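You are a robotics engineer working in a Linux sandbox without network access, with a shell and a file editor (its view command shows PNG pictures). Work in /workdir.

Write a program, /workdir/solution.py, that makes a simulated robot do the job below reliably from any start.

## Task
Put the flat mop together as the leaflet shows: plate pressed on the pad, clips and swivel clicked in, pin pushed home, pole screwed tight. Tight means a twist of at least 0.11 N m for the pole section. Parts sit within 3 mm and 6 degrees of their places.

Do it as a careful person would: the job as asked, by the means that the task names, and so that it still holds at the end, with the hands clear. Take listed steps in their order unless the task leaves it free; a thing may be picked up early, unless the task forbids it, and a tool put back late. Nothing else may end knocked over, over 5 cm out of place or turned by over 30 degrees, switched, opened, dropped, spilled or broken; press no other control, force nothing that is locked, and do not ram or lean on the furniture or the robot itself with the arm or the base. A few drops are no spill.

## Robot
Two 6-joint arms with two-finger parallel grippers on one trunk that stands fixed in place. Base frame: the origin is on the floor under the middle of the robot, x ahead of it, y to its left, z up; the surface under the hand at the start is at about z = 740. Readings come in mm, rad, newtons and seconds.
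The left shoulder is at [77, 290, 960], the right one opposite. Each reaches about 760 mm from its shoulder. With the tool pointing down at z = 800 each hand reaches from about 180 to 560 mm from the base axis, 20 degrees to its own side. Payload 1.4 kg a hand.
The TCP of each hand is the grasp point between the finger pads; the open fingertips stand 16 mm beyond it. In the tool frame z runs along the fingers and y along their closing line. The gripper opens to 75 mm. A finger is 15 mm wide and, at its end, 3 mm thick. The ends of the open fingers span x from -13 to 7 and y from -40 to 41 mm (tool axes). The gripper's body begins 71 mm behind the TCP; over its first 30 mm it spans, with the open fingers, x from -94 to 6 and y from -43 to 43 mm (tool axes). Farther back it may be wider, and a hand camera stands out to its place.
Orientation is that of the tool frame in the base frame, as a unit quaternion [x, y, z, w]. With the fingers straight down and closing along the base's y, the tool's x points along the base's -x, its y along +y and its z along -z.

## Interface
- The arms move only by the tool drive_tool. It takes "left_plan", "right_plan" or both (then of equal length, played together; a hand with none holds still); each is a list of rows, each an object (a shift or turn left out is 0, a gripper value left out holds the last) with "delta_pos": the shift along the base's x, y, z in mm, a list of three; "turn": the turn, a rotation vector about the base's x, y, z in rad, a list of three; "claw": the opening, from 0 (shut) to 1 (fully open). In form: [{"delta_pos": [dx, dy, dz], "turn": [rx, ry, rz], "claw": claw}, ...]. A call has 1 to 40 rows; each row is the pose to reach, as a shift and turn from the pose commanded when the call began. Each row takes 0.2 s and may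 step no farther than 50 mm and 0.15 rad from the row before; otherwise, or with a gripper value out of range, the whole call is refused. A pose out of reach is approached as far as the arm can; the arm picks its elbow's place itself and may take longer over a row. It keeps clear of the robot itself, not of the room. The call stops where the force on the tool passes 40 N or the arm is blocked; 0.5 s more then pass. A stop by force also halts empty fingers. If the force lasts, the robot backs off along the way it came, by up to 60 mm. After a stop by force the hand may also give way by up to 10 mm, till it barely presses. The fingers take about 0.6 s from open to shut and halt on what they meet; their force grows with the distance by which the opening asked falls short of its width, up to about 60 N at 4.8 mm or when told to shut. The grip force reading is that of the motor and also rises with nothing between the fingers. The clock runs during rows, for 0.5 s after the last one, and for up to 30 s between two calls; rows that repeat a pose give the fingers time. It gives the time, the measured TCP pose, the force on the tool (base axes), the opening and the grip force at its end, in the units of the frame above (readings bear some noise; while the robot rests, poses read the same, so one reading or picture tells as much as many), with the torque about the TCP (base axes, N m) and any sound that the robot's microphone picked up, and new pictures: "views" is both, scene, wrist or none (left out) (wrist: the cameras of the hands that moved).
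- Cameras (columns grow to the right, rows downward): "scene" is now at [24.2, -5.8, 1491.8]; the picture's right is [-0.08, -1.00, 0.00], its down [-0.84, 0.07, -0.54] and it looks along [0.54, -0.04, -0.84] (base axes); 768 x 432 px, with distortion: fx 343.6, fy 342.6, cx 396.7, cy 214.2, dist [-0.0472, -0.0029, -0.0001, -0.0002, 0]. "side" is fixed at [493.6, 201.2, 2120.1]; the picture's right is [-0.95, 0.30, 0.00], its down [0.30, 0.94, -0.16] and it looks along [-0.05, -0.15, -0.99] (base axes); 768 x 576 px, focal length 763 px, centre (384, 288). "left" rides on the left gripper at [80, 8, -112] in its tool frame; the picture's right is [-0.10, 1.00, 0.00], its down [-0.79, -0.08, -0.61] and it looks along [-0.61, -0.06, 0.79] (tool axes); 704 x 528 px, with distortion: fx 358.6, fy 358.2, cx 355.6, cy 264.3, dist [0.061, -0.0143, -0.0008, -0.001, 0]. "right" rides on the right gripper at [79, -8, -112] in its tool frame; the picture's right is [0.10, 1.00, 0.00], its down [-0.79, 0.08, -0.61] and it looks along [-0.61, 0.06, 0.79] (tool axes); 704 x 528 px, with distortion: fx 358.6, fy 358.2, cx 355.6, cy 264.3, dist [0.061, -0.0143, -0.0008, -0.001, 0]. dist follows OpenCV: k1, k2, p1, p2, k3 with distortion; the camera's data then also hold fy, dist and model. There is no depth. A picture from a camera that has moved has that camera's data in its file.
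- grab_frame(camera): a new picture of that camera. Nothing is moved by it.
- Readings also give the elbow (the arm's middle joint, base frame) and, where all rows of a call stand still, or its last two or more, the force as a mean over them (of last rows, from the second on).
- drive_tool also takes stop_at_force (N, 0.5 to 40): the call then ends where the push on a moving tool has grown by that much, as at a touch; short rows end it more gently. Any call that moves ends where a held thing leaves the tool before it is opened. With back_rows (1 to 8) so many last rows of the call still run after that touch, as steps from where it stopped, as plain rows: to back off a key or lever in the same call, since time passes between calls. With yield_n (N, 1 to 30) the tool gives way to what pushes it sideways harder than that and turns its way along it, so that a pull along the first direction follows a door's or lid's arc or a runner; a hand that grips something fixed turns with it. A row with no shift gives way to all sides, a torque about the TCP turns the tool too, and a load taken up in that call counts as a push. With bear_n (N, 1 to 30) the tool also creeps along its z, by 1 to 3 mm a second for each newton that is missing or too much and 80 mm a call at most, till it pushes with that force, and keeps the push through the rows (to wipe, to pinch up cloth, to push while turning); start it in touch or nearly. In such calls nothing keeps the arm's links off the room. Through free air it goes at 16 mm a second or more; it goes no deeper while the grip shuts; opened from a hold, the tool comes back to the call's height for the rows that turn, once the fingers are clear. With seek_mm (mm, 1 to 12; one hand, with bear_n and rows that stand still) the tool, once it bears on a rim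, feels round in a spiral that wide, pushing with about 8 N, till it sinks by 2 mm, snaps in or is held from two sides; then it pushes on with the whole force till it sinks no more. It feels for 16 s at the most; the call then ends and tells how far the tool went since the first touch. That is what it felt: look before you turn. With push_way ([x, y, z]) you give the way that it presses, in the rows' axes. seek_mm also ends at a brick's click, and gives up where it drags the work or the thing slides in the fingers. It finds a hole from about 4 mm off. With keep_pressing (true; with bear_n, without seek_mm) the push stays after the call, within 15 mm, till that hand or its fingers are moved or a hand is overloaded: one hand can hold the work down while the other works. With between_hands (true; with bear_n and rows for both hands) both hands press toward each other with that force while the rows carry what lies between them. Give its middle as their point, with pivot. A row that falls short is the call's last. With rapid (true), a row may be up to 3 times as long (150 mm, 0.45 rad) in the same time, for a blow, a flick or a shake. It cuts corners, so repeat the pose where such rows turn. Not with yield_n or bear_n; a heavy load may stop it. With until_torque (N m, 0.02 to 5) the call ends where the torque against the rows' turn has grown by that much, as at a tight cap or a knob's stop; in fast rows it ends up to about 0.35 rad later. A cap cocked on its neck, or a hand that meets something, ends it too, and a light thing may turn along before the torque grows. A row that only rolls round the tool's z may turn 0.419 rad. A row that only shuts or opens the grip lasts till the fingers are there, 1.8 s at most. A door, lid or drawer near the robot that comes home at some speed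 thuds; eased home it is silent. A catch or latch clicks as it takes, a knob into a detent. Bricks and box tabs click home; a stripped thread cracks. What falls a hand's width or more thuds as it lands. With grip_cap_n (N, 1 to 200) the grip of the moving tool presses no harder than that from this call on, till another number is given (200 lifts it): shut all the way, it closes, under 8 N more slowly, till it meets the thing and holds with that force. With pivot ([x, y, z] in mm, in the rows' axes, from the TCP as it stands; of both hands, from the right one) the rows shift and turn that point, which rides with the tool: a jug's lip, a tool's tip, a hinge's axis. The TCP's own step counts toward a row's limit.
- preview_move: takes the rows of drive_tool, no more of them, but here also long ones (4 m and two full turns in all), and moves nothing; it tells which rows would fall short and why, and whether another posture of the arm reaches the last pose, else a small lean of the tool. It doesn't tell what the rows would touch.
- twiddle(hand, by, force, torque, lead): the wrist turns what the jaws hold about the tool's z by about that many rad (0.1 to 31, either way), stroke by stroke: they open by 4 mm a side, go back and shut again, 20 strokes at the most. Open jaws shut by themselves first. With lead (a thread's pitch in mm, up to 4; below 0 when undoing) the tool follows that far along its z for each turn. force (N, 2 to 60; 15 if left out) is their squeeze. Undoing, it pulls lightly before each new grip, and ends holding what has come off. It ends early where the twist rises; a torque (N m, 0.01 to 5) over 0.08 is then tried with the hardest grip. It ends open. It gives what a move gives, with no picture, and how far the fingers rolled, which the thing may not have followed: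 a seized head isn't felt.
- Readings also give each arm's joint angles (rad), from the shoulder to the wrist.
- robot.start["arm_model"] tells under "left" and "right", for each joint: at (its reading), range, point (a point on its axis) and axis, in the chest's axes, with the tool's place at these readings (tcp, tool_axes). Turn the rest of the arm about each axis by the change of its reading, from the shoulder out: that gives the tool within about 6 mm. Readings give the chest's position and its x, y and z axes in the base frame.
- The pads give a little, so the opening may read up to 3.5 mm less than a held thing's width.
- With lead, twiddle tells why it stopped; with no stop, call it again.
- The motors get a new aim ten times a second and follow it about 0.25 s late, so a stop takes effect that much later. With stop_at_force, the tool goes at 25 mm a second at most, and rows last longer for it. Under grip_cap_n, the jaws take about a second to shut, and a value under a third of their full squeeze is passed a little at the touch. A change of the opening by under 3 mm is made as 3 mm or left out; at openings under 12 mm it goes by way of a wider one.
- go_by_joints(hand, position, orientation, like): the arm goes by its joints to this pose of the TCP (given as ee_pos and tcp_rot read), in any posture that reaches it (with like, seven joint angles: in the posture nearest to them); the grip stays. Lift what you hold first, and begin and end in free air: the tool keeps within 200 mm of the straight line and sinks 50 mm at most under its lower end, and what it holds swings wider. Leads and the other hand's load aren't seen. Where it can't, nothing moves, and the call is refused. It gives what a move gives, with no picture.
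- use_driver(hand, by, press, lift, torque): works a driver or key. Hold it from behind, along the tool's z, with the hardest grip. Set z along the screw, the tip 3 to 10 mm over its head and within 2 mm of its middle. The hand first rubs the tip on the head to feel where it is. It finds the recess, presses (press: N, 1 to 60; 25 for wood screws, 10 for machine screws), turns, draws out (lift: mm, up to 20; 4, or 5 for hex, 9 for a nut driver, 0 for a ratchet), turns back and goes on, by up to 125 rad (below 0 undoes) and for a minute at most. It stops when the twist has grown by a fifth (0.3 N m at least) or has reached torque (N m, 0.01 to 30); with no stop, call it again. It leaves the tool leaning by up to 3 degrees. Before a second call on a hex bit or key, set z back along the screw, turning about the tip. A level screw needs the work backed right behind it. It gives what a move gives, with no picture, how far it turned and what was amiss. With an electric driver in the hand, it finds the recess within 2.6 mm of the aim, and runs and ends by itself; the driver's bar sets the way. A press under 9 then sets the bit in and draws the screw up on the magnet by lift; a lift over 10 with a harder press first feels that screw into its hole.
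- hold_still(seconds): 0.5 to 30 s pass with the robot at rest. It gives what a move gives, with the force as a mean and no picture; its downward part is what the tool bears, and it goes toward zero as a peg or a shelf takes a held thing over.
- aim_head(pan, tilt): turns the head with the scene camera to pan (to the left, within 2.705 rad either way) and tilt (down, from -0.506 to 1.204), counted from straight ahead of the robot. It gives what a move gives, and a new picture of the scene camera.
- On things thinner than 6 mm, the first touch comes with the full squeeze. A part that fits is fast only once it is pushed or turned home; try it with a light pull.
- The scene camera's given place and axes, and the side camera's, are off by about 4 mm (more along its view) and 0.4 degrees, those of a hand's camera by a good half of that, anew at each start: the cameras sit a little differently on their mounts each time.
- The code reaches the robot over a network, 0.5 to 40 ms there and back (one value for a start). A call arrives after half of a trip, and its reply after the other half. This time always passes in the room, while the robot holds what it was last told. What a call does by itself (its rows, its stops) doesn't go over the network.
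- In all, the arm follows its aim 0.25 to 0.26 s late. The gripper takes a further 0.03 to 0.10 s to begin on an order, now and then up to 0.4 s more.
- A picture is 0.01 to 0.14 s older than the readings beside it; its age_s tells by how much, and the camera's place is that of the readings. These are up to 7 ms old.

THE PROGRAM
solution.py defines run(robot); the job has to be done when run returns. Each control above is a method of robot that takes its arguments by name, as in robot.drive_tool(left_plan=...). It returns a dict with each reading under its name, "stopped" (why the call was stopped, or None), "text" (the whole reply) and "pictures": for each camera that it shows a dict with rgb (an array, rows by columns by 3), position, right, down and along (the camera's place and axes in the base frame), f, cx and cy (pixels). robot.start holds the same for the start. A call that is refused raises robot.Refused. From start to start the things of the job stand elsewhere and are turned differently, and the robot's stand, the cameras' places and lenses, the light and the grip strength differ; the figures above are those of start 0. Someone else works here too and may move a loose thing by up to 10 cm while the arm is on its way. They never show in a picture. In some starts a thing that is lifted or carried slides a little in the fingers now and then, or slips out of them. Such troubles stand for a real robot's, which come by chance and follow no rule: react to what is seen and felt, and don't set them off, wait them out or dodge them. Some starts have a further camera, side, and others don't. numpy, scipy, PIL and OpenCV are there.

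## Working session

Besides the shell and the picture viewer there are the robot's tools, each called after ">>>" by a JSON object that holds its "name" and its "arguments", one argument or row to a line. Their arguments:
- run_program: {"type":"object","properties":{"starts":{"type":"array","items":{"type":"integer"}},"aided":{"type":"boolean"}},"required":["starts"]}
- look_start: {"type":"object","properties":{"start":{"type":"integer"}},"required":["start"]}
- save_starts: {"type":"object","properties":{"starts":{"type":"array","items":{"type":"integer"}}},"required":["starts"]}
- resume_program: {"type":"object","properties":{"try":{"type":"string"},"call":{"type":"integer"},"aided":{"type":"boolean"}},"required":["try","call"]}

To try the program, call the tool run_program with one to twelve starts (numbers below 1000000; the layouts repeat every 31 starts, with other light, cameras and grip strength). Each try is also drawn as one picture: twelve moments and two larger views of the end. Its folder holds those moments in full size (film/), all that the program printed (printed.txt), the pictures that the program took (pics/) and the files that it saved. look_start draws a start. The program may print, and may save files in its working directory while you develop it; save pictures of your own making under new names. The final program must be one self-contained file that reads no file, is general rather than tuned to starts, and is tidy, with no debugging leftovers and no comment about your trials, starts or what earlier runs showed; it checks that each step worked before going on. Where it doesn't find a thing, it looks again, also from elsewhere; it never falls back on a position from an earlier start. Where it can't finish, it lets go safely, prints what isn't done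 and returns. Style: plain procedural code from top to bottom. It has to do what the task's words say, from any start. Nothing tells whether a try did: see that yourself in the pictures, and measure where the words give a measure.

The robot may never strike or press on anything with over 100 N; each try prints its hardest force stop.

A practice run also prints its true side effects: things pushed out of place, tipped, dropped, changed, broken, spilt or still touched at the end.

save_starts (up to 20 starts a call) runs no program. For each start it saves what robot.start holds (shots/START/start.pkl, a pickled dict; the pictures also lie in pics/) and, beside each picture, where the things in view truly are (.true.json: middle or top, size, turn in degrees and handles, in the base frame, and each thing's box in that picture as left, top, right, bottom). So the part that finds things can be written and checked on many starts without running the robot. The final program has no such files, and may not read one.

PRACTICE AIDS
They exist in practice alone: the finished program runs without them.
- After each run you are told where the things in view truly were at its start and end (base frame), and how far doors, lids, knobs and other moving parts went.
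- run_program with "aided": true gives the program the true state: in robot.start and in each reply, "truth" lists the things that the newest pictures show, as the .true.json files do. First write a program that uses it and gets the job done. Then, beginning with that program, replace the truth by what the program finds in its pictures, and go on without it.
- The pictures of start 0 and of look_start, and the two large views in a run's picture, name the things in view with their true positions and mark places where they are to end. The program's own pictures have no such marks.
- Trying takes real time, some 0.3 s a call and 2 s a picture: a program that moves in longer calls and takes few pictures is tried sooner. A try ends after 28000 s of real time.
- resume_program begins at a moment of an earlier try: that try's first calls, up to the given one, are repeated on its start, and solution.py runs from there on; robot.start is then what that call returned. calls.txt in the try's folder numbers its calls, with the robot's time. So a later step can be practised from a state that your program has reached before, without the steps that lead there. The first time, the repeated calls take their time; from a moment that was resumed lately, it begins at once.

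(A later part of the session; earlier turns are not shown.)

```bash
cd /workdir; cat src/e_robot.py src/f_see.py
```

```text
# ---------------------------------------------------------------- moving the arms
# The arms are commanded by joint angles, which are turned into rows of the nominal tool pose.


def call(control, **arguments):
    try:
        reply = getattr(S["robot"], control)(**arguments)
    except S["robot"].Refused as refusal:
        raise Trouble(f"a move was refused ({refusal})") from None
    take_readings(reply)
    return reply


def read_pose(reply, hand):
    return pose(Rotation.from_quat(reply[hand + "_tcp_rot"]).as_matrix(), reply[hand + "_ee_pos"])


def take_readings(reply):
    for hand in HANDS:
        if hand + "_ee_pos" in reply:
            S["read"][hand] = read_pose(reply, hand)
            S["q"][hand] = (np.delete(reply[hand + "_joint angles"], 2) + nominal_joints(hand, S["read"][hand])[0]) / 2
            S["opening"][hand] = reply[hand + "_opening"]
            S["force"][hand] = np.array(reply[hand + "_contact_force"])
            S["torque"][hand] = np.array(reply[hand + "_wrist_torque"])
            if S["load"][hand]:
                put(S["load"][hand][0], tool(hand) @ S["load"][hand][1])
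    S["sounds"] += [str(reply["heard"])] if reply.get("heard") else []


def put(name, T):
    """Note where a thing is; what sits on the plate goes with it."""
    S["at"][name] = T
    if name == "plate":
        for part, seat in S["seat"].items():
            S["at"][part] = T @ seat


def holder_of(name):
    return next((hand for hand in HANDS if S["load"][hand] and S["load"][hand][0] == name), None)


def tool(hand):
    return tool_at(hand, S["q"][hand])


def send(plans, preview=False, **options):
    """Play joint rows {hand: (rows, opening)}. The fingers move during the last rows; an opening of None holds the grip."""
    length = max(len(rows) for rows, _ in plans.values())
    for first in range(0, length, 40):
        arguments, ends = {}, {}
        for hand, (rows, opening) in plans.items():
            part = np.asarray(rows)[np.minimum(np.arange(first, min(first + 40, length)), len(rows) - 1)]
            steps = [twist(T, S["aim"][hand]) for T in chain(hand, part)[4]]
            grip = {} if opening is None else {"claw": float(np.clip(opening / 75, 0, 1))}
            arguments[hand + "_plan"] = [{"delta_pos": d[:3].tolist(), "turn": d[3:].tolist(), **(grip if k >= length - 7 else {})}
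                                         for k, d in enumerate(steps, first)]
            ends[hand] = part[-1]
        if (preview or len(S["busy"]) > 1) and any("would fall short" in key for key in call("preview_move", **arguments)):
            raise Trouble("an arm would meet the robot or its limits")
        reply = call("drive_tool", **arguments, **options)
        short = [str(value) for key, value in reply.items() if "out of reach" in key]
        for hand in plans:
            S["cmd"][hand] = S["q"][hand] if reply["stopped"] or short else ends[hand]
            S["aim"][hand] = chain(hand, S["cmd"][hand])[4]
        if reply["stopped"] or short:
            S["adrift"].update(plans)
            raise Trouble(reply["stopped"] or short[0])


def timed(hand, path, speed):
    """Rows that follow a joint path from the present command at `speed` mm a row, easing in and out."""
    path = np.vstack([S["cmd"][hand], path])
    path = np.vstack([between(a, b, 0.02) for a, b in zip(path, path[1:])])
    T = chain(hand, path)[4]
    turn = np.arccos(np.clip((np.einsum("nij,nij->n", T[1:, :3, :3], T[:-1, :3, :3]) - 1) / 2, -1, 1))
    cost = np.maximum(np.linalg.norm(np.diff(T[:, :3, 3], axis=0), axis=1) / speed, turn / min(0.14, speed / 250))
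    length = np.r_[0, np.cumsum(np.maximum(cost, np.abs(np.diff(path, axis=0)).max(1) / 0.16) + 1e-9)]
    n = math.ceil(length[-1] + 1.5)
    pace = np.minimum(1, 0.4 * np.minimum(np.arange(1, n + 1), np.arange(n, 0, -1)))
    if pace.sum() < length[-1]:
        pace = np.insert(pace, n // 2, 1.0)
    at = np.cumsum(pace) * length[-1] / pace.sum()
    return np.column_stack([np.interp(at, length, path[:, j]) for j in range(6)])


def follow(hand, path, speed=40.0, opening=None, rest=0):
    rows = timed(hand, path, speed)
    send({hand: (np.vstack([rows] + [rows[-1]] * rest), opening)})


WEIGHTS = {"plate": 2.0, "pole": 0.8}
PARK = np.array([-1.5, -0.25, 1.5, 1.25, math.pi / 2, 0.0])
RUN_UP = 18.0


def parked(hand):
    return np.abs(S["q"][hand] - PARK).max() < 0.1


def park(hand):
    """Take an arm out to its side. If one of its moves was cut short, its command is set afresh there."""
    S["busy"].discard(hand)
    if not parked(hand):
        follow(hand, route(hand, PARK, S["opening"][hand]), 42.0)
    if hand in S["adrift"]:
        S["adrift"].discard(hand)
        note('adrift', np.degrees(S['q'][hand] - PARK))
        T = chain(hand, PARK)[4]
        call("go_by_joints", hand=hand, position=T[:3, 3].tolist(), orientation=Rotation.from_matrix(T[:3, :3]).as_quat().tolist(),
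             like=np.insert(PARK, 2, 0.0).tolist())
        S["cmd"][hand], S["aim"][hand] = PARK, T
        note('afresh', np.degrees(S['q'][hand] - PARK))


def travel(hand, goal, opening=None):
    """Go to a posture by a clear way; the other arm makes room first, unless it has work there."""
    if OTHER[hand] not in S["busy"]:
        park(OTHER[hand])
    path = route(hand, goal, max(S["opening"][hand], opening or 0))
    follow(hand, led(hand, path), 28.0 if S["load"][hand] else 42.0, opening, rest=1)
    if np.linalg.norm(tool(hand)[:3, 3] - tool_at(hand, goal)[:3, 3]) > 25:
        raise Trouble(f"the {hand} arm didn't get to its place")


def give(hand, q, force, moment=(0, 0, 0)):
    """How far the joints' command has to lead for the tool to push (N) and twist (N m) like this."""
    return jacobian(hand, q).T @ np.r_[np.asarray(force) / 1000, moment] / STIFFNESS


def sag(hand, q):
    return give(hand, q, UP * WEIGHTS.get(S["load"][hand][0], 0.0)) if S["load"][hand] else np.zeros(6)


def led(hand, path):
    """Commands that make the joints follow a path in spite of their friction and the load."""
    lift, last, rows = sag(hand, path[-1]), S["q"][hand], []
    lag = np.clip(S["cmd"][hand] - last - lift, -1.4 * FRICTION, 1.4 * FRICTION)
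    for q in path:
        moving = np.abs(q - last) > 0.007
        lag, last = np.where(moving, 0.85 * np.sign(q - last) * FRICTION, lag), np.where(moving, q, last)
        rows.append(q + lift + lag)
    return np.array(rows)


def posture(hand, T):
    q, ok = joints_for(hand, T, 0.0)
    if not ok:
        raise Trouble(f"out of the {hand} arm's reach")
    return q


def miss(hand, T):
    return np.linalg.norm(twist(T, tool(hand)) * (1, 1, 0.6, 40, 40, 40))


def slide(hand, T, speed=10.0, opening=None, free=True):
    """Move the tool along a straight line."""
    path = straight(hand, tool(hand), T, speed)
    if path is None:
        raise Trouble(f"no straight way for the {hand} arm")
    if len(path) > 2:
        path = np.insert(path, -1, 0.3 * path[-2] + 0.7 * path[-1], axis=0)
    send({hand: (led(hand, path[1:]), opening)})
    if free and miss(hand, T) > 14:
        raise Trouble(f"something is in the {hand} hand's way")


def come_in(hand, T, way, beyond=0.0, bias=0.0, start=-RUN_UP):
    """Draw back from a pose and run up to it in one even stroke, so that every joint arrives sliding.

    Gives what the joints lack at the end; that is the bias for the next stroke.
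    """
    z = np.r_[start, np.arange(start, beyond - 0.5, 2.0), beyond, beyond][:, None]
    q, ok = joints_for(hand, shifted(T, z * way), 0.0)
    if not ok.all():
        raise Trouble(f"out of the {hand} arm's reach")
    slope = (posture(hand, T) - posture(hand, shifted(T, -6 * way))) / 6
    wind_up = np.maximum(0, 1.8 * FRICTION - 12 * np.abs(slope)) * np.clip((z + 6) / 12, -1, 0)
    rows = q + sag(hand, q[-1]) + bias + np.sign(slope) * (FRICTION * np.clip((z + 15) / 3, -1, 1) + wind_up)
    send({hand: (np.vstack([timed(hand, rows[:1], 9.0), rows[1:]]), None)})
    if not beyond and miss(hand, T) > 14:
        raise Trouble(f"something is in the {hand} hand's way")
    return q[-1] - S["q"][hand]


def set_grip(hand, opening, **options):
    send({hand: (np.array([S["cmd"][hand]] * 3), opening)}, **options)


def leaning(hand, T, force, moment=(0, 0, 0)):
    """The command that asks for a pose and, on top of it, a push (N) and a twist (N m) at the tool's point."""
    q = posture(hand, T)
    lead = give(hand, q, force, moment)
    d = twist(*chain(hand, np.array([q + lead, q]))[4])
    lead /= max(1, np.linalg.norm(d[:3]) / MOST_LEAD[0], np.linalg.norm(d[3:]) / MOST_LEAD[1])
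    return np.clip(q + sag(hand, q) + lead + np.clip(lead, -FRICTION, FRICTION), Q_LOW + 0.005, Q_HIGH - 0.005)


def press(*pushes, ramp=4.0):
    """Build up pushes (hand, pose, force, twist) slowly and hold them. Tells whether the arms could."""
    try:
        plans = {}
        for hand, *push in pushes:
            goal = leaning(hand, *push)
            d = twist(*chain(hand, np.array([goal, S["cmd"][hand]]))[4])
            count = math.ceil(max(1, np.linalg.norm(d[:3]) / (2 * ramp), np.linalg.norm(d[3:]) / (0.015 * ramp)))
            plans[hand] = np.vstack([np.linspace(S["cmd"][hand], goal, count + 1)[1:], goal, goal]), None
        send(plans, True)
    except Trouble as trouble:
        note('press failed', trouble)
        return False
    return True


def clear_the_view():
    """Raise both hands above everything and swing the arms out to the sides."""
    for stage in ("up", "out"):
        plans = {}
        for hand in HANDS:
            T = tool(hand)
            if stage == "up":
                out = unit((T[:3, 3] - arm_base(hand)) * (1, 1, 0))
                goal = turned(shifted(T, UP * (1085 - T[2, 3])), np.cross(out, UP) * 0.6, T[:3, 3] * (1, 1, 0) + 1085 * UP)
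                d = twist(goal, T)
                path = joints_for(hand, np.array([nudged(T, d * np.r_[[k] * 3, [k ** 1.5] * 3]) for k in np.linspace(0.1, 1, 10)]))[0]
                path = np.clip(path, Q_LOW + 0.02, Q_HIGH - 0.02)
            else:
                path = [np.r_[S["q"][hand][0], PARK[1:]], PARK]
            plans[hand] = (timed(hand, path, 40.0), 75.0)
        send(plans)


def begin(robot):
    degree = math.radians(1)
    mean = np.r_[0, 0, 0, np.array([0, -0.3, 0, 0.35, 0.3, 0, 0, 0, 0.03, 0.02, 0.7]) * degree]
    spread = np.diag(np.r_[1, 1, 1, np.array([0.2, 0.3, 0.6, 0.5, 0.5, 2.5, 2.5, 2, 0.03, 0.06, 0.2]) * degree] ** 2)
    shared = np.diag(np.r_[10, 10, 1.5, np.zeros(11)] ** 2)
    S.clear()
    S.update(robot=robot, sounds=[], rng=np.random.default_rng(0), table=(pose(None, (450, 0, TABLE)), np.array([200.0, 450.0])),
             x=np.r_[mean, mean, 0, 0, 0], P=block_diag(np.block([[spread + shared, shared], [shared, spread + shared]]), np.eye(3)),
             **{key: {} for key in ("at", "seat", "read", "q", "opening", "force", "torque", "gain", "mount", "used", "width")},
             **{key: set() for key in ("seen", "upset", "busy", "adrift", "done")}, load=dict.fromkeys(HANDS))
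    take_readings(robot.start)
    S["aim"], S["cmd"] = dict(S["read"]), dict(S["q"])
    for hand in HANDS:
        S["mount"][hand] = inv(S["read"][hand]) @ camera_pose(robot.start["pictures"][hand])


# ---------------------------------------------------------------- looking

TAN = np.array([138.0, 130.0, 105.0])
TALL = ("leaflet", "pole", "socket", "holder")


def polygons(view, point_sets):
    return [cv2.convexHull(project(view, points).astype(np.float32))[:, 0] for points in point_sets
            if ((points - view["T"][:3, 3]) @ view["T"][:3, 2]).max() > 20]


def paint(size, outlines, grow=0):
    image = np.zeros(size, np.uint8)
    for outline in outlines:
        cv2.fillConvexPoly(image, np.round(outline * 8).astype(np.int32), 1, cv2.LINE_8, 3)
    return cv2.dilate(image, np.ones((2 * grow + 1,) * 2, np.uint8)) > 0


def silhouette(view, names, grow):
    sets = [apply(S["at"][name], s["points"]) for name in names if name in S["at"] for s in form_of(name)["solids"]]
    return paint(view["free"].shape, polygons(view, sets), grow)


def hide_robot(view, camera):
    """Mark what the robot's own parts cover in a view."""
    for hand in HANDS:
        sets = [apply(tool(hand), piece) for piece in gripper_pieces(hand, S["opening"][hand])]
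        view["free"][paint(view["free"].shape, polygons(view, sets), 3 if hand == camera else 6)] = 0
        if hand != camera:
            centres, radii = (a[0][40:] if a.ndim > 1 else a[40:] for a in arm_balls(hand, S["q"][hand][None], hand_balls(hand, 75)))
            depth = (centres - view["T"][:3, 3]) @ view["T"][:3, 2]
            for uv, radius, z in zip(project(view, centres), radii, depth):
                if z > 40:
                    cv2.circle(view["free"], (round(uv[0]), round(uv[1])), round((radius + 4) * view["f"][0] / z), 0, -1)
    if camera == "scene":
        rim_ = samples((162, -432, 862), (162, 432, 862), 50)
        outline = np.round(project(view, np.vstack([rim_, (-60, 432, 862), (-60, -432, 862)]))).astype(np.int32)
        cv2.fillPoly(view["free"], [outline], 0)


def balance(view, camera):
    """Take the camera's colour cast and brightness out, by the table's colour, and sort the pixels by colour."""
    h, w = view["free"].shape
    grid = np.mgrid[4:w:8, 4:h:8].reshape(2, -1).T
    bare = (view["free"] > 0) & ~silhouette(view, S["at"], 4)
    grid = grid[bare[grid[:, 1], grid[:, 0]] & (table_margin(on_level(view, grid, TABLE)) > 20)]
    L = np.log(view["rgb"][grid[:, 1], grid[:, 0]] + 1)
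    gain = S["gain"].get(camera, np.ones(3))
    for width in (0.09,) if camera in S["gain"] else (0.16, 0.07):
        d = L + np.log(gain / TAN)
        tan = (np.abs(d - d[:, 1:2]).max(1) < width) & (d[:, 1] > -1)
        if tan.sum() > 60:
            gain = S["gain"][camera] = gain / np.exp(np.median(d[tan], axis=0))
    view["rgb"] *= gain.astype(np.float32)
    L = np.log((cv2.GaussianBlur(view["rgb"], (0, 0), 0.6 if camera == "scene" else 1.0) + 4) / (TAN + 4))
    red, blue, light = L[..., 0] - L[..., 1], L[..., 2] - L[..., 1], L[..., 1]
    pale = (blue > 0.13) & (red > -0.33) & (red < 0.1)
    view["is"] = {"teal": (red <= -0.33) & (blue > 0.1), "red": red > 0.38, "wood": (red > 0.09) & (blue < -0.07),
                  "grey": pale & (light < 0.12) & (light > -1.1), "white": pale & (light > -0.05),
                  "table": (np.abs(red) < 0.08) & (np.abs(blue) < 0.06) & (light > -0.5)}
    bright = cv2.findContours(((blue > 0.08) & (light > 0.28)).astype(np.uint8), cv2.RETR_EXTERNAL, cv2.CHAIN_APPROX_SIMPLE)[0]
    view["is"]["paper"] = cv2.drawContours(np.zeros((h, w), np.uint8), bright, -1, 1, -1) > 0
    view["light"] = light
    return view


def head_view():
    view = make_view(call("grab_frame", camera="scene")["pictures"]["scene"])
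    hide_robot(view, "scene")
    return dict(balance(view, "scene"), reach=5)


def hand_view(hand):
    picture = call("grab_frame", camera=hand)["pictures"][hand]
    view = dict(make_view(picture), T=tool(hand) @ S["mount"][hand], hand=hand)
    hide_robot(view, hand)
    return balance(view, hand)


def find_table(view):
    """The table's top as a rectangle, from the pixels of its colour."""
    count, labels, stats, _ = cv2.connectedComponentsWithStats(
        cv2.morphologyEx((view["is"]["table"] & (view["free"] > 0)).astype(np.uint8), cv2.MORPH_OPEN, np.ones((9, 9))))
    if count < 2:
        raise Trouble("the table isn't in sight")
    points = on_level(view, np.argwhere(labels == 1 + stats[1:, 4].argmax())[:, ::-1], TABLE)
    centre, size, angle = cv2.minAreaRect(points[:, :2].astype(np.float32))
    S["table"] = pose(spin(2, math.radians(angle)), (*centre, TABLE)), np.array(size) / 2


def support_at(point, name):
    """The height of what a thing would rest on here."""
    tops = [TABLE]
    for other, half, top in (("pad", (175, 57), PAD_TOP), ("plate", (165, 47), PLATE_TOP)):
        if other in S["at"] and name not in (other, "pad", "leaflet", "holder") and not holder_of(other):
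            if (np.abs(apply(inv(S["at"][other]), point)[:2]) < half).all():
                tops.append(S["at"][other][2, 3] + top)
    return max(tops)


def resting(name, R, point):
    """The pose of a thing that rests, turned like this, with its middle over a point."""
    upright_pole = name == "pole" and R[2, 2] > 0.9
    height = (TABLE + 12 if upright_pole else support_at(point, name)) + foot_of(name, R)
    return pose(R, np.r_[(point - R @ middle_of(name))[:2], height])


def surroundings(*names):
    return [(form_of(name), T) for name, T in S["at"].items() if name not in names]


def own_pixels(view, name, apart=()):
    """The pixels that have a thing's colour and aren't explained by other things, and those that can't tell."""
    form, known = form_of(name), [other for other in S["at"] if other != name and other not in apart]
    own = view["is"][form["colour"]].copy()
    alike = [other for other in known if form_of(other)["colour"] == form["colour"] or other in ("leaflet", "pole")]
    grow = 3 if "hand" not in view else 7
    unknown = (view["free"] == 0) | (own & silhouette(view, alike, grow)) | silhouette(view, set(known) & set(TALL), 0)
    if form["colour"] in ("grey", "teal"):
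        edging = silhouette(view, [other for other in known if other in ("pad", "plate", "socket")], grow)
        dark = view["light"] < np.median(view["light"][edging]) - 0.4 if edging.any() else own
        solid = cv2.morphologyEx(own.astype(np.uint8), cv2.MORPH_OPEN, np.ones((2 * grow - 1,) * 2)) > 0
        own &= ~edging | (solid & dark if form["colour"] == "grey" else solid)
    return own & ~unknown, unknown


def overlap(view, name, T, own, unknown):
    """How well a thing's silhouette and the pixels of its colour round it cover each other (0 to 1)."""
    outlines = polygons(view, [apply(T, s["points"]) for s in form_of(name)["painted"]])
    inside, around = (paint(own.shape, outlines, grow) & ~unknown for grow in (0, 15))
    return (inside & own).sum() / max(1, (inside | (around & own)).sum())


def candidates(view, name, near=None, within=150.0, rests=None, apart=()):
    """Poses at which a thing's silhouette matches the pixels of its colour, the best first, with their scores."""
    form, (own, unknown) = form_of(name), own_pixels(view, name, apart)
    count, labels, stats, centres = cv2.connectedComponentsWithStats(own.astype(np.uint8))
    anchor = form["painted"][0]["points"].mean(0) if name in ("pole", "leaflet") else middle_of(name)
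    found = []
    for k in 1 + np.argsort(-stats[1:, 4])[:14]:
        for order, rest in enumerate(rests or rests_of(name)):
            half_turn = abs(rest[2, 2]) > 0.99 and name not in ("pin", "leaflet")
            yaws = np.arange(0, math.pi if half_turn else 2 * math.pi, math.radians({"plate": 7.5, "pad": 7.5, "pole": 3}.get(name, 15)))
            yaws = np.radians(np.arange(-130, -49, 5)) if name == "leaflet" else yaws[:1] if name == "pole" and half_turn else yaws
            for yaw in yaws:
                match = match_silhouette(view, name, spin(2, yaw) @ rest, anchor, centres[k], stats[k, 4], own, unknown, near, within)
                if match is None:
                    break
                found.append((match[0] - 0.03 * order, match[1], k))
    return sorted(found, key=lambda f: -f[0])


def match_silhouette(view, name, R, anchor, pixel, area, own, unknown, near, within):
    T = resting(name, R, on_level(view, [pixel], TABLE + 15)[0])
    for _ in range(2):
        spot = apply(T, anchor)
        T = resting(name, R, apply(T, middle_of(name)) + on_level(view, [pixel], spot[2])[0] - spot)
    middle = apply(T, middle_of(name))
    if table_margin(middle) < -40 or (near is not None and np.linalg.norm((middle - near)[:2]) > within):
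        return None
    outlines = polygons(view, [apply(T, s["points"]) for s in form_of(name)["painted"]])
    size = sum(cv2.contourArea(outline) for outline in outlines)
    if not outlines or not 0.1 * size < area < 12 * size:
        return None
    scale = min(1.0, 26 / math.sqrt(size))
    rim_, slack = 3, max(4, round(0.5 * math.sqrt(size) * scale))
    low = np.floor(np.vstack(outlines).min(0) * scale) - rim_ - 1
    width, height = (np.ceil(np.vstack(outlines).max(0) * scale) + rim_ + 2 - low).astype(int)
    shapes = [(outline * scale - low) * 3 + 1 for outline in outlines]
    inside, around = (cv2.resize(paint((3 * height, 3 * width), shapes, grow).astype(np.float32), (width, height),
                                 interpolation=cv2.INTER_AREA) for grow in (0, 3 * rim_))
    M = np.array([[scale, 0, slack - low[0]], [0, scale, slack - low[1]]])
    hits, blind = (cv2.warpAffine(mask.view(np.uint8), M, (width + 2 * slack, height + 2 * slack), flags=cv2.INTER_NEAREST,
                                  borderValue=border).astype(np.float32) for mask, border in ((own, 0), (unknown, 1)))
    score = (cv2.matchTemplate(hits, 3 * inside - around, cv2.TM_CCORR) + 1.3 * cv2.matchTemplate(blind, inside, cv2.TM_CCORR)) / inside.sum() - 1
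    _, best, _, where = cv2.minMaxLoc(score)
    spot = apply(T, anchor)
    moved = on_level(view, project(view, spot[None]) + (np.array(where) - slack) / scale, spot[2])[0]
    return best, resting(name, R, middle + moved - spot)


def search(view, name, near=None, within=150.0, rests=None, apart=()):
    """Find a thing in a view: the best few silhouettes are fitted to the edges, and the best fit is given."""
    close, best = "hand" in view, None
    found = candidates(view, name, near, within, rests, apart)
    for match, T, _ in [f for f in found[:6 if close else 3] if f[0] > max(0.05, found[0][0] - 0.25)]:
        for lean in (0.8, 15) if close and kind_of(name) in ("socket", "clip", "fork", "pin") else (0.8,) if close else (0.2,):
            prior = belief((12, 12, max(lean / 2, 2 if close else 1)), (lean, lean, 12))
            reaches = (14, 10, 7, 5, 3, 2, 2) if close else (5, 4, 3, 2, 2)
            result = fit_one(view, form_of(name), T, prior, surroundings(name, *apart), reaches)
            result.update(match=match, merit=result["score"] + (0.4 if close else 1.5) * match - 0.1 * (lean > 1))
            if best is None or result["merit"] > best["merit"]:
                best = result
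            if result["score"] > 0.75:
                break
    return best


def survey(view, names):
    """Find these things in a view of the head's camera, the big ones first. Gives how well each was matched."""
    before, matches = {name: S["at"].pop(name) for name in names if name in S["at"]}, {}
    for name in names:
        for rests in ([rest_like(name, before[name]) if name in before else rests_of(name)[0]], None):
            result = search(view, name, rests=rests, apart=S["seat"] if name == "plate" else ())
            if result and result["match"] > (0.55 if rests and kind_of(name) in RESTS else 0.15):
                S["at"][name], matches[name] = result["T"], result["match"]
                break
    S["overview"] = view
    return matches
```

```bash
cd /workdir; sed -n 372,398p src/j_steps.py; cat src/d_vision.py | sed -n 60,194p; grep -n "^def \|^[A-Z_]* =" src/c_plan.py src/b_shapes.py; cat ed.py
```

```text
def check_socket():
    off = look_in_seat("socket", 45 * UP)
    if off is None or np.linalg.norm(off[:3]) > 2.5 or np.linalg.norm(off[3:5]) > 0.1:
        unseat("socket", ("socket set in the fork",))


def shows(hand, T, point):
    """Whether a hand's camera has a point in sight past its shut fingers, for an array of tool poses."""
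    seen = (inv(T @ S["mount"][hand]) @ np.r_[point, 1])[:, :3]
    across, down = seen[:, 0] / np.maximum(seen[:, 2], 1), seen[:, 1] / np.maximum(seen[:, 2], 1)
    return (np.abs(across) < 0.75) & (np.abs(down) < 0.55) & ((down < -0.15) | (np.abs(across) > 0.25 + 0.3 * down))


HOLD, BRACE = 30.0, 13.0


def hold_down(hand, sweep, point, way):
    """Set shut fingers on the plate where they can hold it against a push and see a point, clear of the other arm's commands."""
    rng, n, plate, force = S["rng"], 40000, S["at"]["plate"], -HOLD * UP - BRACE * way
    along = rng.uniform(35, 105, n)
    tips = apply(plate, np.column_stack([along * rng.choice((-1, 1), n), rng.uniform(-28, 28, n), np.full(n, PLATE_TOP)]))
    R = spin(2, rng.uniform(-math.pi, math.pi, n)) @ spin(1, rng.uniform(0.1, 0.95, n)) @ spin(2, rng.uniform(-math.pi, math.pi, n))
    T = tips_on(R @ TOOL_DOWN, tips)
    q, ok = joints_for(hand, T, 0.1)
    above, ok_above = joints_for(hand, shifted(T, 25 * UP), 0.05)
    T, q, above, along = (a[ok & ok_above] for a in (T, q, above, along))
    length = np.linalg.norm(out, axis=1)
    out /= np.maximum(length, 1e-6)[:, None]
    flat = kind >= RIM
    way = np.where(flat[:, None], form["n2"], form["n1"] + form["n2"])
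    out[(kind != BARREL) & ((out * way).sum(1) < 0)] *= -1
    keep = (length > 0.2) & np.where(flat, f1 > 0.2, (kind == BARREL) | (f1 * f2 < 0))
    if (kind == BORDER).any():
        keep &= (kind == BORDER) == ("hand" in view)
    index = np.flatnonzero(keep)
    P, out = (form["core"] + out * form["radius"][:, None])[index], out[index]
    ok = ~crosses(form["solids"], eye, P, -0.35, 1.0)
    ok &= flat[index] | ~crosses(form["solids"], eye, P + 1.2 * out, 0.0, 9.0)
    X = apply(T, P)
    for other, U in others:
        back = inv(U)
        ok &= ~crosses(other["solids"], apply(back, view["T"][:3, 3]), apply(back, X), 0.3, 0.99)
        if other["colour"] == form["colour"]:
            ok &= flat[index] | ~crosses(other["painted"], apply(back, view["T"][:3, 3]), apply(back @ T, P + 1.2 * out), 0.0, 9.0)
    uv = project(view, X)
    h, w = view["free"].shape
    ok &= (uv > 4).all(1) & (uv < (w - 5, h - 5)).all(1) & ((X - view["T"][:3, 3]) @ view["T"][:3, 2] > 30)
    ok[ok] = view["free"][uv[ok, 1].round().astype(int), uv[ok, 0].round().astype(int)] > 0
    X, uv, index = X[ok], uv[ok], index[ok]
    t = project(view, X + 0.1 * form["tangent"][index] @ T[:3, :3].T) - uv
    normal = t[:, ::-1] * (1, -1) / np.maximum(np.linalg.norm(t, axis=1), 1e-9)[:, None]
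    normal *= np.sign(((project(view, X + 0.1 * out[ok] @ T[:3, :3].T) - uv) * normal).sum(1))[:, None]
    return X, uv, normal, kind[index], index


def tint(rgb):
    """How far a colour leans to blue-green (above 0) or to red (below 0), whatever its brightness."""
    cool = (rgb[..., 1] + rgb[..., 2]) / 2
    return (cool - rgb[..., 0]) / (cool + rgb[..., 0] + 12)


TINTS = {"teal": (0.13, 1.0), "grey": (-0.01, 0.13), "red": (-1.0, -0.28), "white": (-0.02, 0.2), "wood": (-0.35, -0.14),
         "paper": (-0.05, 0.06), "dark": (-0.1, 0.15)}


def find_edges(view, colour, uv, normal, kind, reach):
    """For each sample the offset of the best edge along its normal (px), and that edge's quality (0 to 1)."""
    s = np.arange(-reach - 3.0, reach + 3.01, 0.5)
    along = normal[:, ::-1] * (1, -1)
    grid = (uv[:, None] + normal[:, None] * s[None, :, None]).astype(np.float32)
    profile = sum(cv2.remap(view["rgb"], grid + (k * along[:, None]).astype(np.float32), None, cv2.INTER_LINEAR,
                            borderMode=cv2.BORDER_REPLICATE) for k in (-1.5, -0.5, 0.5, 1.5)) / 4
    n = len(s)
    inside, outside = profile[:, 1:n - 9], profile[:, 9:n - 1]
    step = profile[:, 3:n - 7] - profile[:, 7:n - 3]
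    light = (inside.mean(2) + outside.mean(2)) / 2 + 15
    low, high = TINTS[colour]
    own = tint(inside)
    belongs = np.exp(-(np.maximum(0, np.maximum(low - own, own - high)) / 0.05) ** 2)
    change = own - tint(outside)
    if colour == "teal":
        change = np.maximum(change, 0)
    elif (kind == BORDER).any():
        change, belongs = np.minimum(change, 0), np.exp(-(np.maximum(0, np.maximum(-0.03 - own, own - 0.07)) / 0.04) ** 2)
    hue_step = ((step[..., 1] + step[..., 2]) / 2 - step[..., 0]) / light * np.sign(change)
    outline = np.maximum(hue_step, 0) * np.clip(np.abs(change) / 0.08, 0, 1)
    if colour == "grey":
        shaded = (inside.mean(2) < 70) & (own > -0.07) & (own < 0.2)
        backdrop = (outside.mean(2) > 160) | (tint(outside) < -0.04) | (tint(outside) > 0.17) | (tint(outside) < 0.02) & (outside.mean(2) > 100)
        outline += 0.2 * np.maximum(-step.mean(2) / light, 0) * (shaded & backdrop)
        belongs = np.maximum(belongs, shaded)
    belongs = belongs * cv2.remap(view["free"], grid[:, 5:n - 5].copy(), None, cv2.INTER_NEAREST)
    response = np.where((kind == RIM)[:, None], np.maximum(step.mean(2) / light * (-1 if colour == "dark" else 1), 0), outline)
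    mid = response[:, 1:-1]
    peak = (mid >= response[:, :-2]) & (mid > response[:, 2:])
    at = s[6:n - 6]
    strength = mid * belongs[:, 1:-1] * peak
    best = (np.sqrt(strength) * np.exp(-0.7 * (at / reach) ** 2)).argmax(1)
    rows = np.arange(len(uv))
    a, b, c = (response[rows, best + k] for k in range(3))
    offset = at[best] + 0.25 * np.clip((a - c) / np.minimum(a - 2 * b + c, -1e-6), -1, 1)
    return offset, np.clip((strength[rows, best] - 0.035) / 0.07, 0, 1)


def belief(mm, degrees, R=None):
    """The information matrix for these uncertainties along and about the axes R."""
    W = np.diag(1 / np.r_[np.ones(3) * mm, np.radians(np.ones(3) * degrees)] ** 2)
    B = np.kron(np.eye(2), np.eye(3) if R is None else R)
    return B @ W @ B.T


def edge_jacobian(view, X, normal, origin):
    C = apply(inv(view["T"]), X)
    g = np.column_stack([normal, -(normal * C[:, :2]).sum(1) / C[:, 2]]) * (view["f"][0] / C[:, 2:])
    g = g @ view["T"][:3, :3].T
    return np.hstack([g, np.cross(X - origin, g)])


def body(pieces, T, prior, start=None):
    """Something to fit: shapes with their poses in a common frame, where that frame is expected and how surely."""
    return {"pieces": pieces, "T": T, "prior": prior, "start": T if start is None else start}


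def fit(views, bodies, others=(), reaches=(10, 7, 5, 3, 2, 2)):
    """Fit the poses of some bodies to the edges in some views; a view with a "loose" prior is shifted as well.

    Gives for each body its pose, the share and number of its edge samples that were met, and its covariance.
    """
    origin, count = pose(None, bodies[0]["T"][:3, 3]), len(bodies)
    expected, poses = [b["T"] for b in bodies] + [origin] * len(views), [b["start"] for b in bodies] + [origin] * len(views)
    prior = block_diag(*[b["prior"] for b in bodies], *[view.get("loose", belief(0.01, 0.001)) for view in views])
    for reach in reaches:
        J, offset, quality, owner = [np.zeros((0, len(prior)))], [np.zeros(0)], [np.zeros(0)], [np.zeros(0)]
        placed = [(k, form, poses[k] @ seat) for k, b in enumerate(bodies) for form, seat in b["pieces"]]
        for j, view in enumerate(views, count):
            view = dict(view, T=poses[j] @ inv(origin) @ view["T"])
            for k, form, T in placed:
                X, uv, normal, kind, _ = visible_edges(view, form, T, list(others) + [p[1:] for p in placed if p[2] is not T])
                if len(X):
                    o, w = find_edges(view, form["colour"], uv, normal, kind, min(reach, view.get("reach", 99)))
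                    rows = np.zeros((len(X), len(prior)))
                    rows[:, 6 * k:6 * k + 6] = edge_jacobian(view, X, normal, poses[k][:3, 3])
                    rows[:, 6 * j:6 * j + 6] = -edge_jacobian(view, X, normal, poses[j][:3, 3])
                    J, offset, quality, owner = J + [rows], offset + [o], quality + [w], owner + [np.full(len(X), k)]
        J, offset, quality, owner = np.vstack(J), np.concatenate(offset), np.concatenate(quality), np.concatenate(owner)
        away, d = np.concatenate([twist(T, T0) for T, T0 in zip(poses, expected)]), np.zeros(len(prior))
        for scale in np.geomspace(0.6 * reach, max(0.5, 0.15 * reach), 5):
            w = quality / (1 + ((offset - J @ d) / scale) ** 2) ** 2 / max(1.0, 0.3 * reach) ** 2
            H = J.T @ (J * w[:, None])
            d = np.linalg.solve(H + prior, J.T @ (w * offset) - prior @ away)
        poses = [nudged(T, d[6 * k:6 * k + 6]) for k, T in enumerate(poses)]
    for view, T in zip(views, poses[count:]):
        view["T"] = T @ inv(origin) @ view["T"] if "loose" in view else view["T"]
    pixels_per_mm = np.linalg.norm(J.reshape(len(J), len(poses), 6)[:, :count, :3], axis=(1, 2))
    good, C = quality * np.exp(-0.5 * ((offset - J @ d) / np.maximum(0.8, 0.35 * pixels_per_mm)) ** 2), np.linalg.inv(H + prior)
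    return [{"T": poses[k], "score": good[owner == k].sum() / max(12, (owner == k).sum()), "count": good[owner == k].sum(),
             "cov": C[6 * k:6 * k + 6, 6 * k:6 * k + 6], "info": H[6 * k:6 * k + 6, 6 * k:6 * k + 6]} for k in range(count)]


def fit_one(view, form, T, prior, others=(), reaches=(10, 7, 5, 3, 2, 2), start=None):
    return fit([view], [body([(form, np.eye(4))], T, prior, start)], others, reaches)[0]
src/c_plan.py:5:SHELF = block((-90, -430, 795), (160, 430, 862))
src/c_plan.py:6:FIXTURES = [SHELF, block((-40, -40, 860), (40, 40, 1500)), block((900, -900, 0), (1100, 900, 2000))]
src/c_plan.py:10:def hand_balls(hand, opening):
src/c_plan.py:23:def load_balls(name, grip):
src/c_plan.py:36:def arm_balls(hand, q, local):
src/c_plan.py:46:def obstacles(skip=()):
src/c_plan.py:56:def gaps(centres, radii, things, near=45.0):
src/c_plan.py:68:def ball_gaps(a, radii_a, b, radii_b):
src/c_plan.py:73:def arm_gaps(hand, centres, radii, theirs):
src/c_plan.py:82:def clearance(hand, q, opening, load=None, skip=(), floor=TABLE, alone=False):
src/c_plan.py:100:def between(a, b, step=0.03):
src/c_plan.py:104:def straight(hand, A, B, step=8.0):
src/c_plan.py:112:def link(hand, a, b):
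src/c_plan.py:123:def detour(hand, a, b, spread):
src/c_plan.py:136:def connect(hand, a, b, free, tries):
src/c_plan.py:173:def table_margin(points):
src/c_plan.py:179:def route(hand, goal, opening):
src/b_shapes.py:10:def hull(points):
src/b_shapes.py:15:def block(low, high):
src/b_shapes.py:19:def samples(a, b, gap):
src/b_shapes.py:25:def edge(a, b, n1, n2, radius, kind, gap):
src/b_shapes.py:30:def box(low, high, bevel=0.0, corner=0.0, gap=2.0):
src/b_shapes.py:45:def rim(centre, half_x, half_y, inward, gap=2.0, kind=RIM):
src/b_shapes.py:55:def ring(centre, axis, radius, kind, count, bevel=0.0):
src/b_shapes.py:65:def cylinder(a, b, radius, ends=(1, 1), bevel=0.5, gap=2.0):
src/b_shapes.py:77:def cone(low, high, r0, r1):
src/b_shapes.py:82:def shape(colour, *pieces, bare=()):
def sub(f,a,b,cnt=1):
    s=open(f'/workdir/src/{f}.py').read(); assert a in s,(f,a); open(f'/workdir/src/{f}.py','w').write(s.replace(a,b) if cnt==0 else s.replace(a,b,cnt))
def span(f,a,b,new):
    s=open(f'/workdir/src/{f}.py').read(); i=s.index(a); j=s.index(b,i+1) if b else len(s); open(f'/workdir/src/{f}.py','w').write(s[:i]+new+s[j:])
```

```bash
cd /workdir; sed -n 1,122p src/c_plan.py; sed -n 173,222p src/c_plan.py; cat t64.py | head -50; cat res.py; cat src/m1.py
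```

```text
# ---------------------------------------------------------------- clearance and routes

SHELF = block((-90, -430, 795), (160, 430, 862))
FIXTURES = [SHELF, block((-40, -40, 860), (40, 40, 1500)), block((900, -900, 0), (1100, 900, 2000))]
CRUISE, POLE_SLIDE = 812.0, 50.0


def hand_balls(hand, opening):
    """Balls (x, y, z, radius) that cover a gripper, in the tool frame. The first 40 are its fingers."""
    rows = ((13.7, 1.6, (-3, 1, 5)), (6, 2.2, (-10, -3, 4.4)), (-4, 3.2, (-17, -10, -3, 3.4)), (-17, 5.5, (-23, -15, -7, 1)),
            (-35, 9, (-31, -17, -2.5)), (-54, 12.5, (-41, -23, -6)))
    balls = [(x, s * (opening / 2 + r), z, r) for s in (-1, 1) for z, r, xs in rows for x in xs]
    wide = max(47, opening / 2 + 25)
    balls += [(x, y * (wide - 14), z, 19) for x in (-80, -56, -32, -8) for y in (-1, -0.33, 0.33, 1) for z in (-78, -90)]
    balls += [(x, s * (wide - 4), -68, 7) for x in (-90, 2) for s in (-1, 1)]
    balls += [(-44, 0, z, 38) for z in (-115, -140, -166)]
    balls += [(87, 8 * SIDE[hand], -120, 28)] + [(x, 6 * SIDE[hand], -128, 14) for x in (58, 34, 10)]
    return np.array(balls, float)


def load_balls(name, grip):
    """Balls that cover a held part, in the tool frame; the pole may slide down till its cap meets the fingers."""
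    points = form_of(name)["core"]
    points = points[np.unique(np.round(points / 10), axis=0, return_index=True)[1]]
    radius = {"pole": 14, "socket": 9}.get(name, 2)
    if name == "pole":
        points = samples((0, 0, 6 - np.clip(220 - apply(inv(grip), 7 * UP)[2], 0, POLE_SLIDE)), (0, 0, 260), 12)
    elif name == "plate":
        drop = PAD_TOP if "pad" in S["seat"] else 0
        points = np.array([(x, y, 2 - drop) for x in np.linspace(-173, 173, 15) for y in np.linspace(-56, 56, 5)])
    return np.column_stack([apply(grip, points), np.full(len(points), radius)])


def arm_balls(hand, q, local):
    """The balls of a gripper and of its arm's links for an array of joint readings."""
    c = calibration(hand)
    shoulder, elbow, pitch, wrist, T, root, motor = chain(hand, q + joint_error(q, c))
    links = [motor, (motor + pitch) / 2, (pitch + wrist) / 2] + [pitch + (root - pitch) * k for k in np.linspace(0, 1, 7)]
    links += [elbow + (shoulder - elbow) * k for k in np.linspace(0, 1, 7)]
    centres = np.concatenate([local[:, :3] @ T[:, :3, :3].transpose(0, 2, 1) + T[:, None, :3, 3], np.stack(links, 1)], 1)
    return apply(base_error(hand, c), centres), np.r_[local[:, 3], 42, 42, 44, 50, [36] * 5, 42, 52, [36] * 5, 45]


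def obstacles(skip=()):
    found = [(s["planes"], s["points"]) for s in FIXTURES]
    for name, T in S["at"].items():
        if name not in skip and not ("plate" in skip and name in S["seat"]):
            for s in form_of(name)["solids"]:
                N = s["planes"][:, :3] @ T[:3, :3].T
                found.append((np.column_stack([N, s["planes"][:, 3] - N @ T[:3, 3]]), apply(T, s["points"])))
    return found


def gaps(centres, radii, things, near=45.0):
    """The least distance between each set of balls and some convex things, up to `near`."""
    least = np.full(len(centres), near)
    low, high = (centres - radii[:, None]).min(1) - near, (centres + radii[:, None]).max(1) + near
    for planes, points in things:
        close = np.flatnonzero((low < points.max(0)).all(1) & (high > points.min(0)).all(1))
        if len(close):
            d = (centres[close].astype(np.float32) @ planes[:, :3].T.astype(np.float32) + planes[:, 3].astype(np.float32)).max(2)
            least[close] = np.minimum(least[close], (d - radii).min(1))
    return least


def ball_gaps(a, radii_a, b, radii_b):
    d2 = (a * a).sum(-1)[..., None] + (b * b).sum(-1)[..., None, :] - 2 * a @ np.swapaxes(b, -1, -2)
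    return (np.sqrt(np.maximum(d2, 0)) - radii_a[:, None] - radii_b).min((-1, -2))


def arm_gaps(hand, centres, radii, theirs):
    """How much room to spare an arm's balls have to the other arm in one posture."""
    other, least = OTHER[hand], np.full(len(centres), 200.0)
    balls, their_radii = arm_balls(other, theirs[None], hand_balls(other, S["opening"][other])[np.r_[0:40:3, 40:83]])
    close = np.flatnonzero(ball_gaps(centres[:, 76:83], radii[76:83], balls[0], their_radii) < 330)
    least[close] = ball_gaps(centres[close], radii, balls[0], their_radii) - 34
    return least


def clearance(hand, q, opening, load=None, skip=(), floor=TABLE, alone=False):
    """How far an arm and its load stay from everything else, for an array of joint readings."""
    q = np.atleast_2d(q)
    local = hand_balls(hand, opening)
    count = len(local)
    if load is not None:
        local, skip = np.vstack([local, load_balls(*load)]), (*skip, load[0])
    centres, radii = arm_balls(hand, q, local)
    least = np.minimum(gaps(centres[:, :-5], radii[:-5], obstacles(skip)), (centres[..., 2] - radii).min(1) - floor)
    T = chain(hand, q)[4]
    unbent = local[:count, :3] @ T[:, :3, :3].transpose(0, 2, 1) + T[:, None, :3, 3]
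    least = np.minimum(least, gaps(unbent, radii[:count] + 10, [(SHELF["planes"], SHELF["points"])]))
    column = arm_base(hand) + calibration(hand)[:3] - np.outer((0, 40, 80), UP)
    own = np.concatenate([centres[:, -5:], np.broadcast_to(column, (len(q), 3, 3))], 1)
    least = np.minimum(least, ball_gaps(centres[:, :len(local)], radii[:len(local)], own, np.r_[radii[-5:], 45, 45, 45]))
    return least if alone else np.minimum(least, arm_gaps(hand, centres, radii, S["q"][OTHER[hand]]))


def between(a, b, step=0.03):
    return np.linspace(a, b, max(2, math.ceil(np.abs((b - a) * (1, 1, 1, 0.7, 0.6, 0.5)).max() / step) + 1))


def straight(hand, A, B, step=8.0):
    """The joint readings along a straight line of the tool, or None."""
    d = twist(B, A)
    n = math.ceil(max(1, np.linalg.norm(d[:3]) / step, np.linalg.norm(d[3:]) / 0.05))
    q, ok = joints_for(hand, np.array([nudged(A, d * k / n) for k in range(n + 1)]), 0.0)
    return q if ok.all() and np.abs(np.diff(q, axis=0)).max() < 0.3 else None


def link(hand, a, b):
    """From one posture to another; a hand with a load keeps to a straight line if it can."""
    q = between(a, b)
    if S["load"][hand] and len(q) > 2:
        T = tool_at(hand, q)
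        line, ok = joints_for(hand, pose(T[:, :3, :3], np.linspace(T[0, :3, 3], T[-1, :3, 3], len(q))), 0.0)
        if ok[1:-1].all() and np.abs(np.diff(line, axis=0)).max() < 0.12:
            return np.vstack([a, line[1:-1], b])
    return q


def table_margin(points):
    """How far inside the table's outline these points lie."""
    T, half = S["table"]
    return (half - np.abs(apply(inv(T), points)[..., :2])).min(-1)


def route(hand, goal, opening):
    """Joint readings along a clear way to a posture: up, across and down again. A load stays low and over the table."""
    start, load = S["q"][hand], S["load"][hand]

    def room(q, floor=TABLE):
        return clearance(hand, q, opening, load, floor=floor)

    def rise(q, height):
        T, least = tool_at(hand, q), min(6.0, room(q)[0]) - 1.5
        local = np.vstack([hand_balls(hand, opening)] + ([load_balls(*load)] if load else []))
        missing = height - (apply(T, local[:, :3])[:, 2] - local[:, 3]).min()
        for way in (UP, -T[:3, 2], unit(UP + 0.5 * EX), unit(UP - 0.5 * T[:3, 2] * (1, 1, 0))):
            up = straight(hand, T, shifted(T, way * max(missing, 0) / max(way[2], 0.5)))
            if up is not None and room(up).min() > least:
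                return up
        return q[None]

    direct = link(hand, start, goal)
    if np.linalg.norm(tool_at(hand, direct)[:, :3, 3] - tool_at(hand, goal)[:3, 3], axis=1).max() < 90:
        gap = room(direct)
        if gap.min() > min(10.0, gap[0] - 1, gap[-1] - 1):
            return direct
    ways = [(CRUISE + 14, 22, 100, 40), (CRUISE + 14, 10, 60, 120), (CRUISE + 70, 10, 40, 120), (TABLE, 10, 0, 150), (TABLE, 6, -500, 250)]
    if load:
        ways = [(height, 15, 100, tries) for tries in (0, 40) for height in (TABLE + 45, CRUISE + 5, CRUISE + 40)] + ways[1:]
    for height, margin, inside, tries in ways:
        up, down, floor = rise(start, height), rise(goal, height)[::-1], max(TABLE, min(height, CRUISE + 14) - 26)
        ends = np.array([up[-1], down[0]])
        spare, tips = room(ends, floor), tool_at(hand, ends)[:, :3, 3]

        def free(q):
            from_ends = np.linalg.norm(q[:, None] - ends, axis=2)
            wrist, T = chain(hand, q)[3] - arm_base(hand), tool_at(hand, q)
            ahead = wrist[:, 0] * np.cos(q[:, 0]) - SIDE[hand] * wrist[:, 1] * np.sin(q[:, 0])
            ok = (room(q, floor) > np.minimum(margin, (np.minimum(spare, margin) - 1 + 25 * from_ends).min(1))) & (ahead > 70) & (wrist[:, 2] < 420)
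            if load and inside > -500:
                ok &= (table_margin(T[:, :3, 3]) > min(inside, table_margin(tips).min() - 10)) & (T[:, 2, 3] < tips[:, 2].max() + 170 - inside)
            return ok

        corners = connect(hand, ends[0], ends[1], free, tries) if spare.min() > -3 or floor == TABLE else None
        if corners:
            note('route', height, margin, inside, len(corners)) if load else None
            return np.vstack([up] + [link(hand, p, r) for p, r in zip(corners, corners[1:])] + [down])
    raise Trouble(f"no clear way for the {hand} arm")
exec(open('dev.py').read())
data=pickle.load(open('/tmp/pads.pkl','rb'))
for d in data:
    for v in d[4]: v[0]['rgb']=v[0]['rgb'].astype(np.float32)
for dl,z0,z1 in ((1,0,9),(1.5,0,7),(2,0,5),(2,0,7),(2,2,6),(2.5,0,5),(1.5,0,5)):
  form=shape("teal",box((-175-dl,-57.5-dl,z0),(175+dl,57.5+dl,z1),0.5,8,gap=3))
  err=[];sc=[]
  for run,start,o,n,views in data:
    for v,others,k in views:
        others=[(dict(f,colour='x'),T) for f,T in others]
        r=fit([dict(v)],[body([(form,np.eye(4))],pose(None,-9*UP),belief((6,6,0.2),(0.05,0.05,2)))],others,(14,10,7,7,7))[0]
        err.append(np.r_[r['T'][:2,3]-o,np.degrees(heading(r['T']))]); sc.append((r['score'],r['count']))
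  err=np.array(err); print(dl,z0,z1,err.mean(0),err.std(0),np.abs(err).max(0),np.mean(sc,0),np.min(sc,0))
print(err.round(1).T)
import sys,pickle,glob,base64,zlib,subprocess
run,start,call,main=sys.argv[1:5]
L=pickle.load(open(glob.glob(f'/workdir/runs/{int(run):03d}_start{start}')[0]+'/log.pkl','rb'))
off=L[0].get('offset',0)
st=L[int(call)-off+1]['S']
subprocess.run(['./b.sh',main])
s=open('solution.py').read()
open('solution.py','w').write(s+f'\nSTATE = {base64.b64encode(zlib.compress(pickle.dumps(st)))!r}\nOFFSET = {call}\n')


_run = run


def run(robot):
    start_dog(); robot = Spy(robot)
    try:
        _run(robot)
    finally:
        finish()
```

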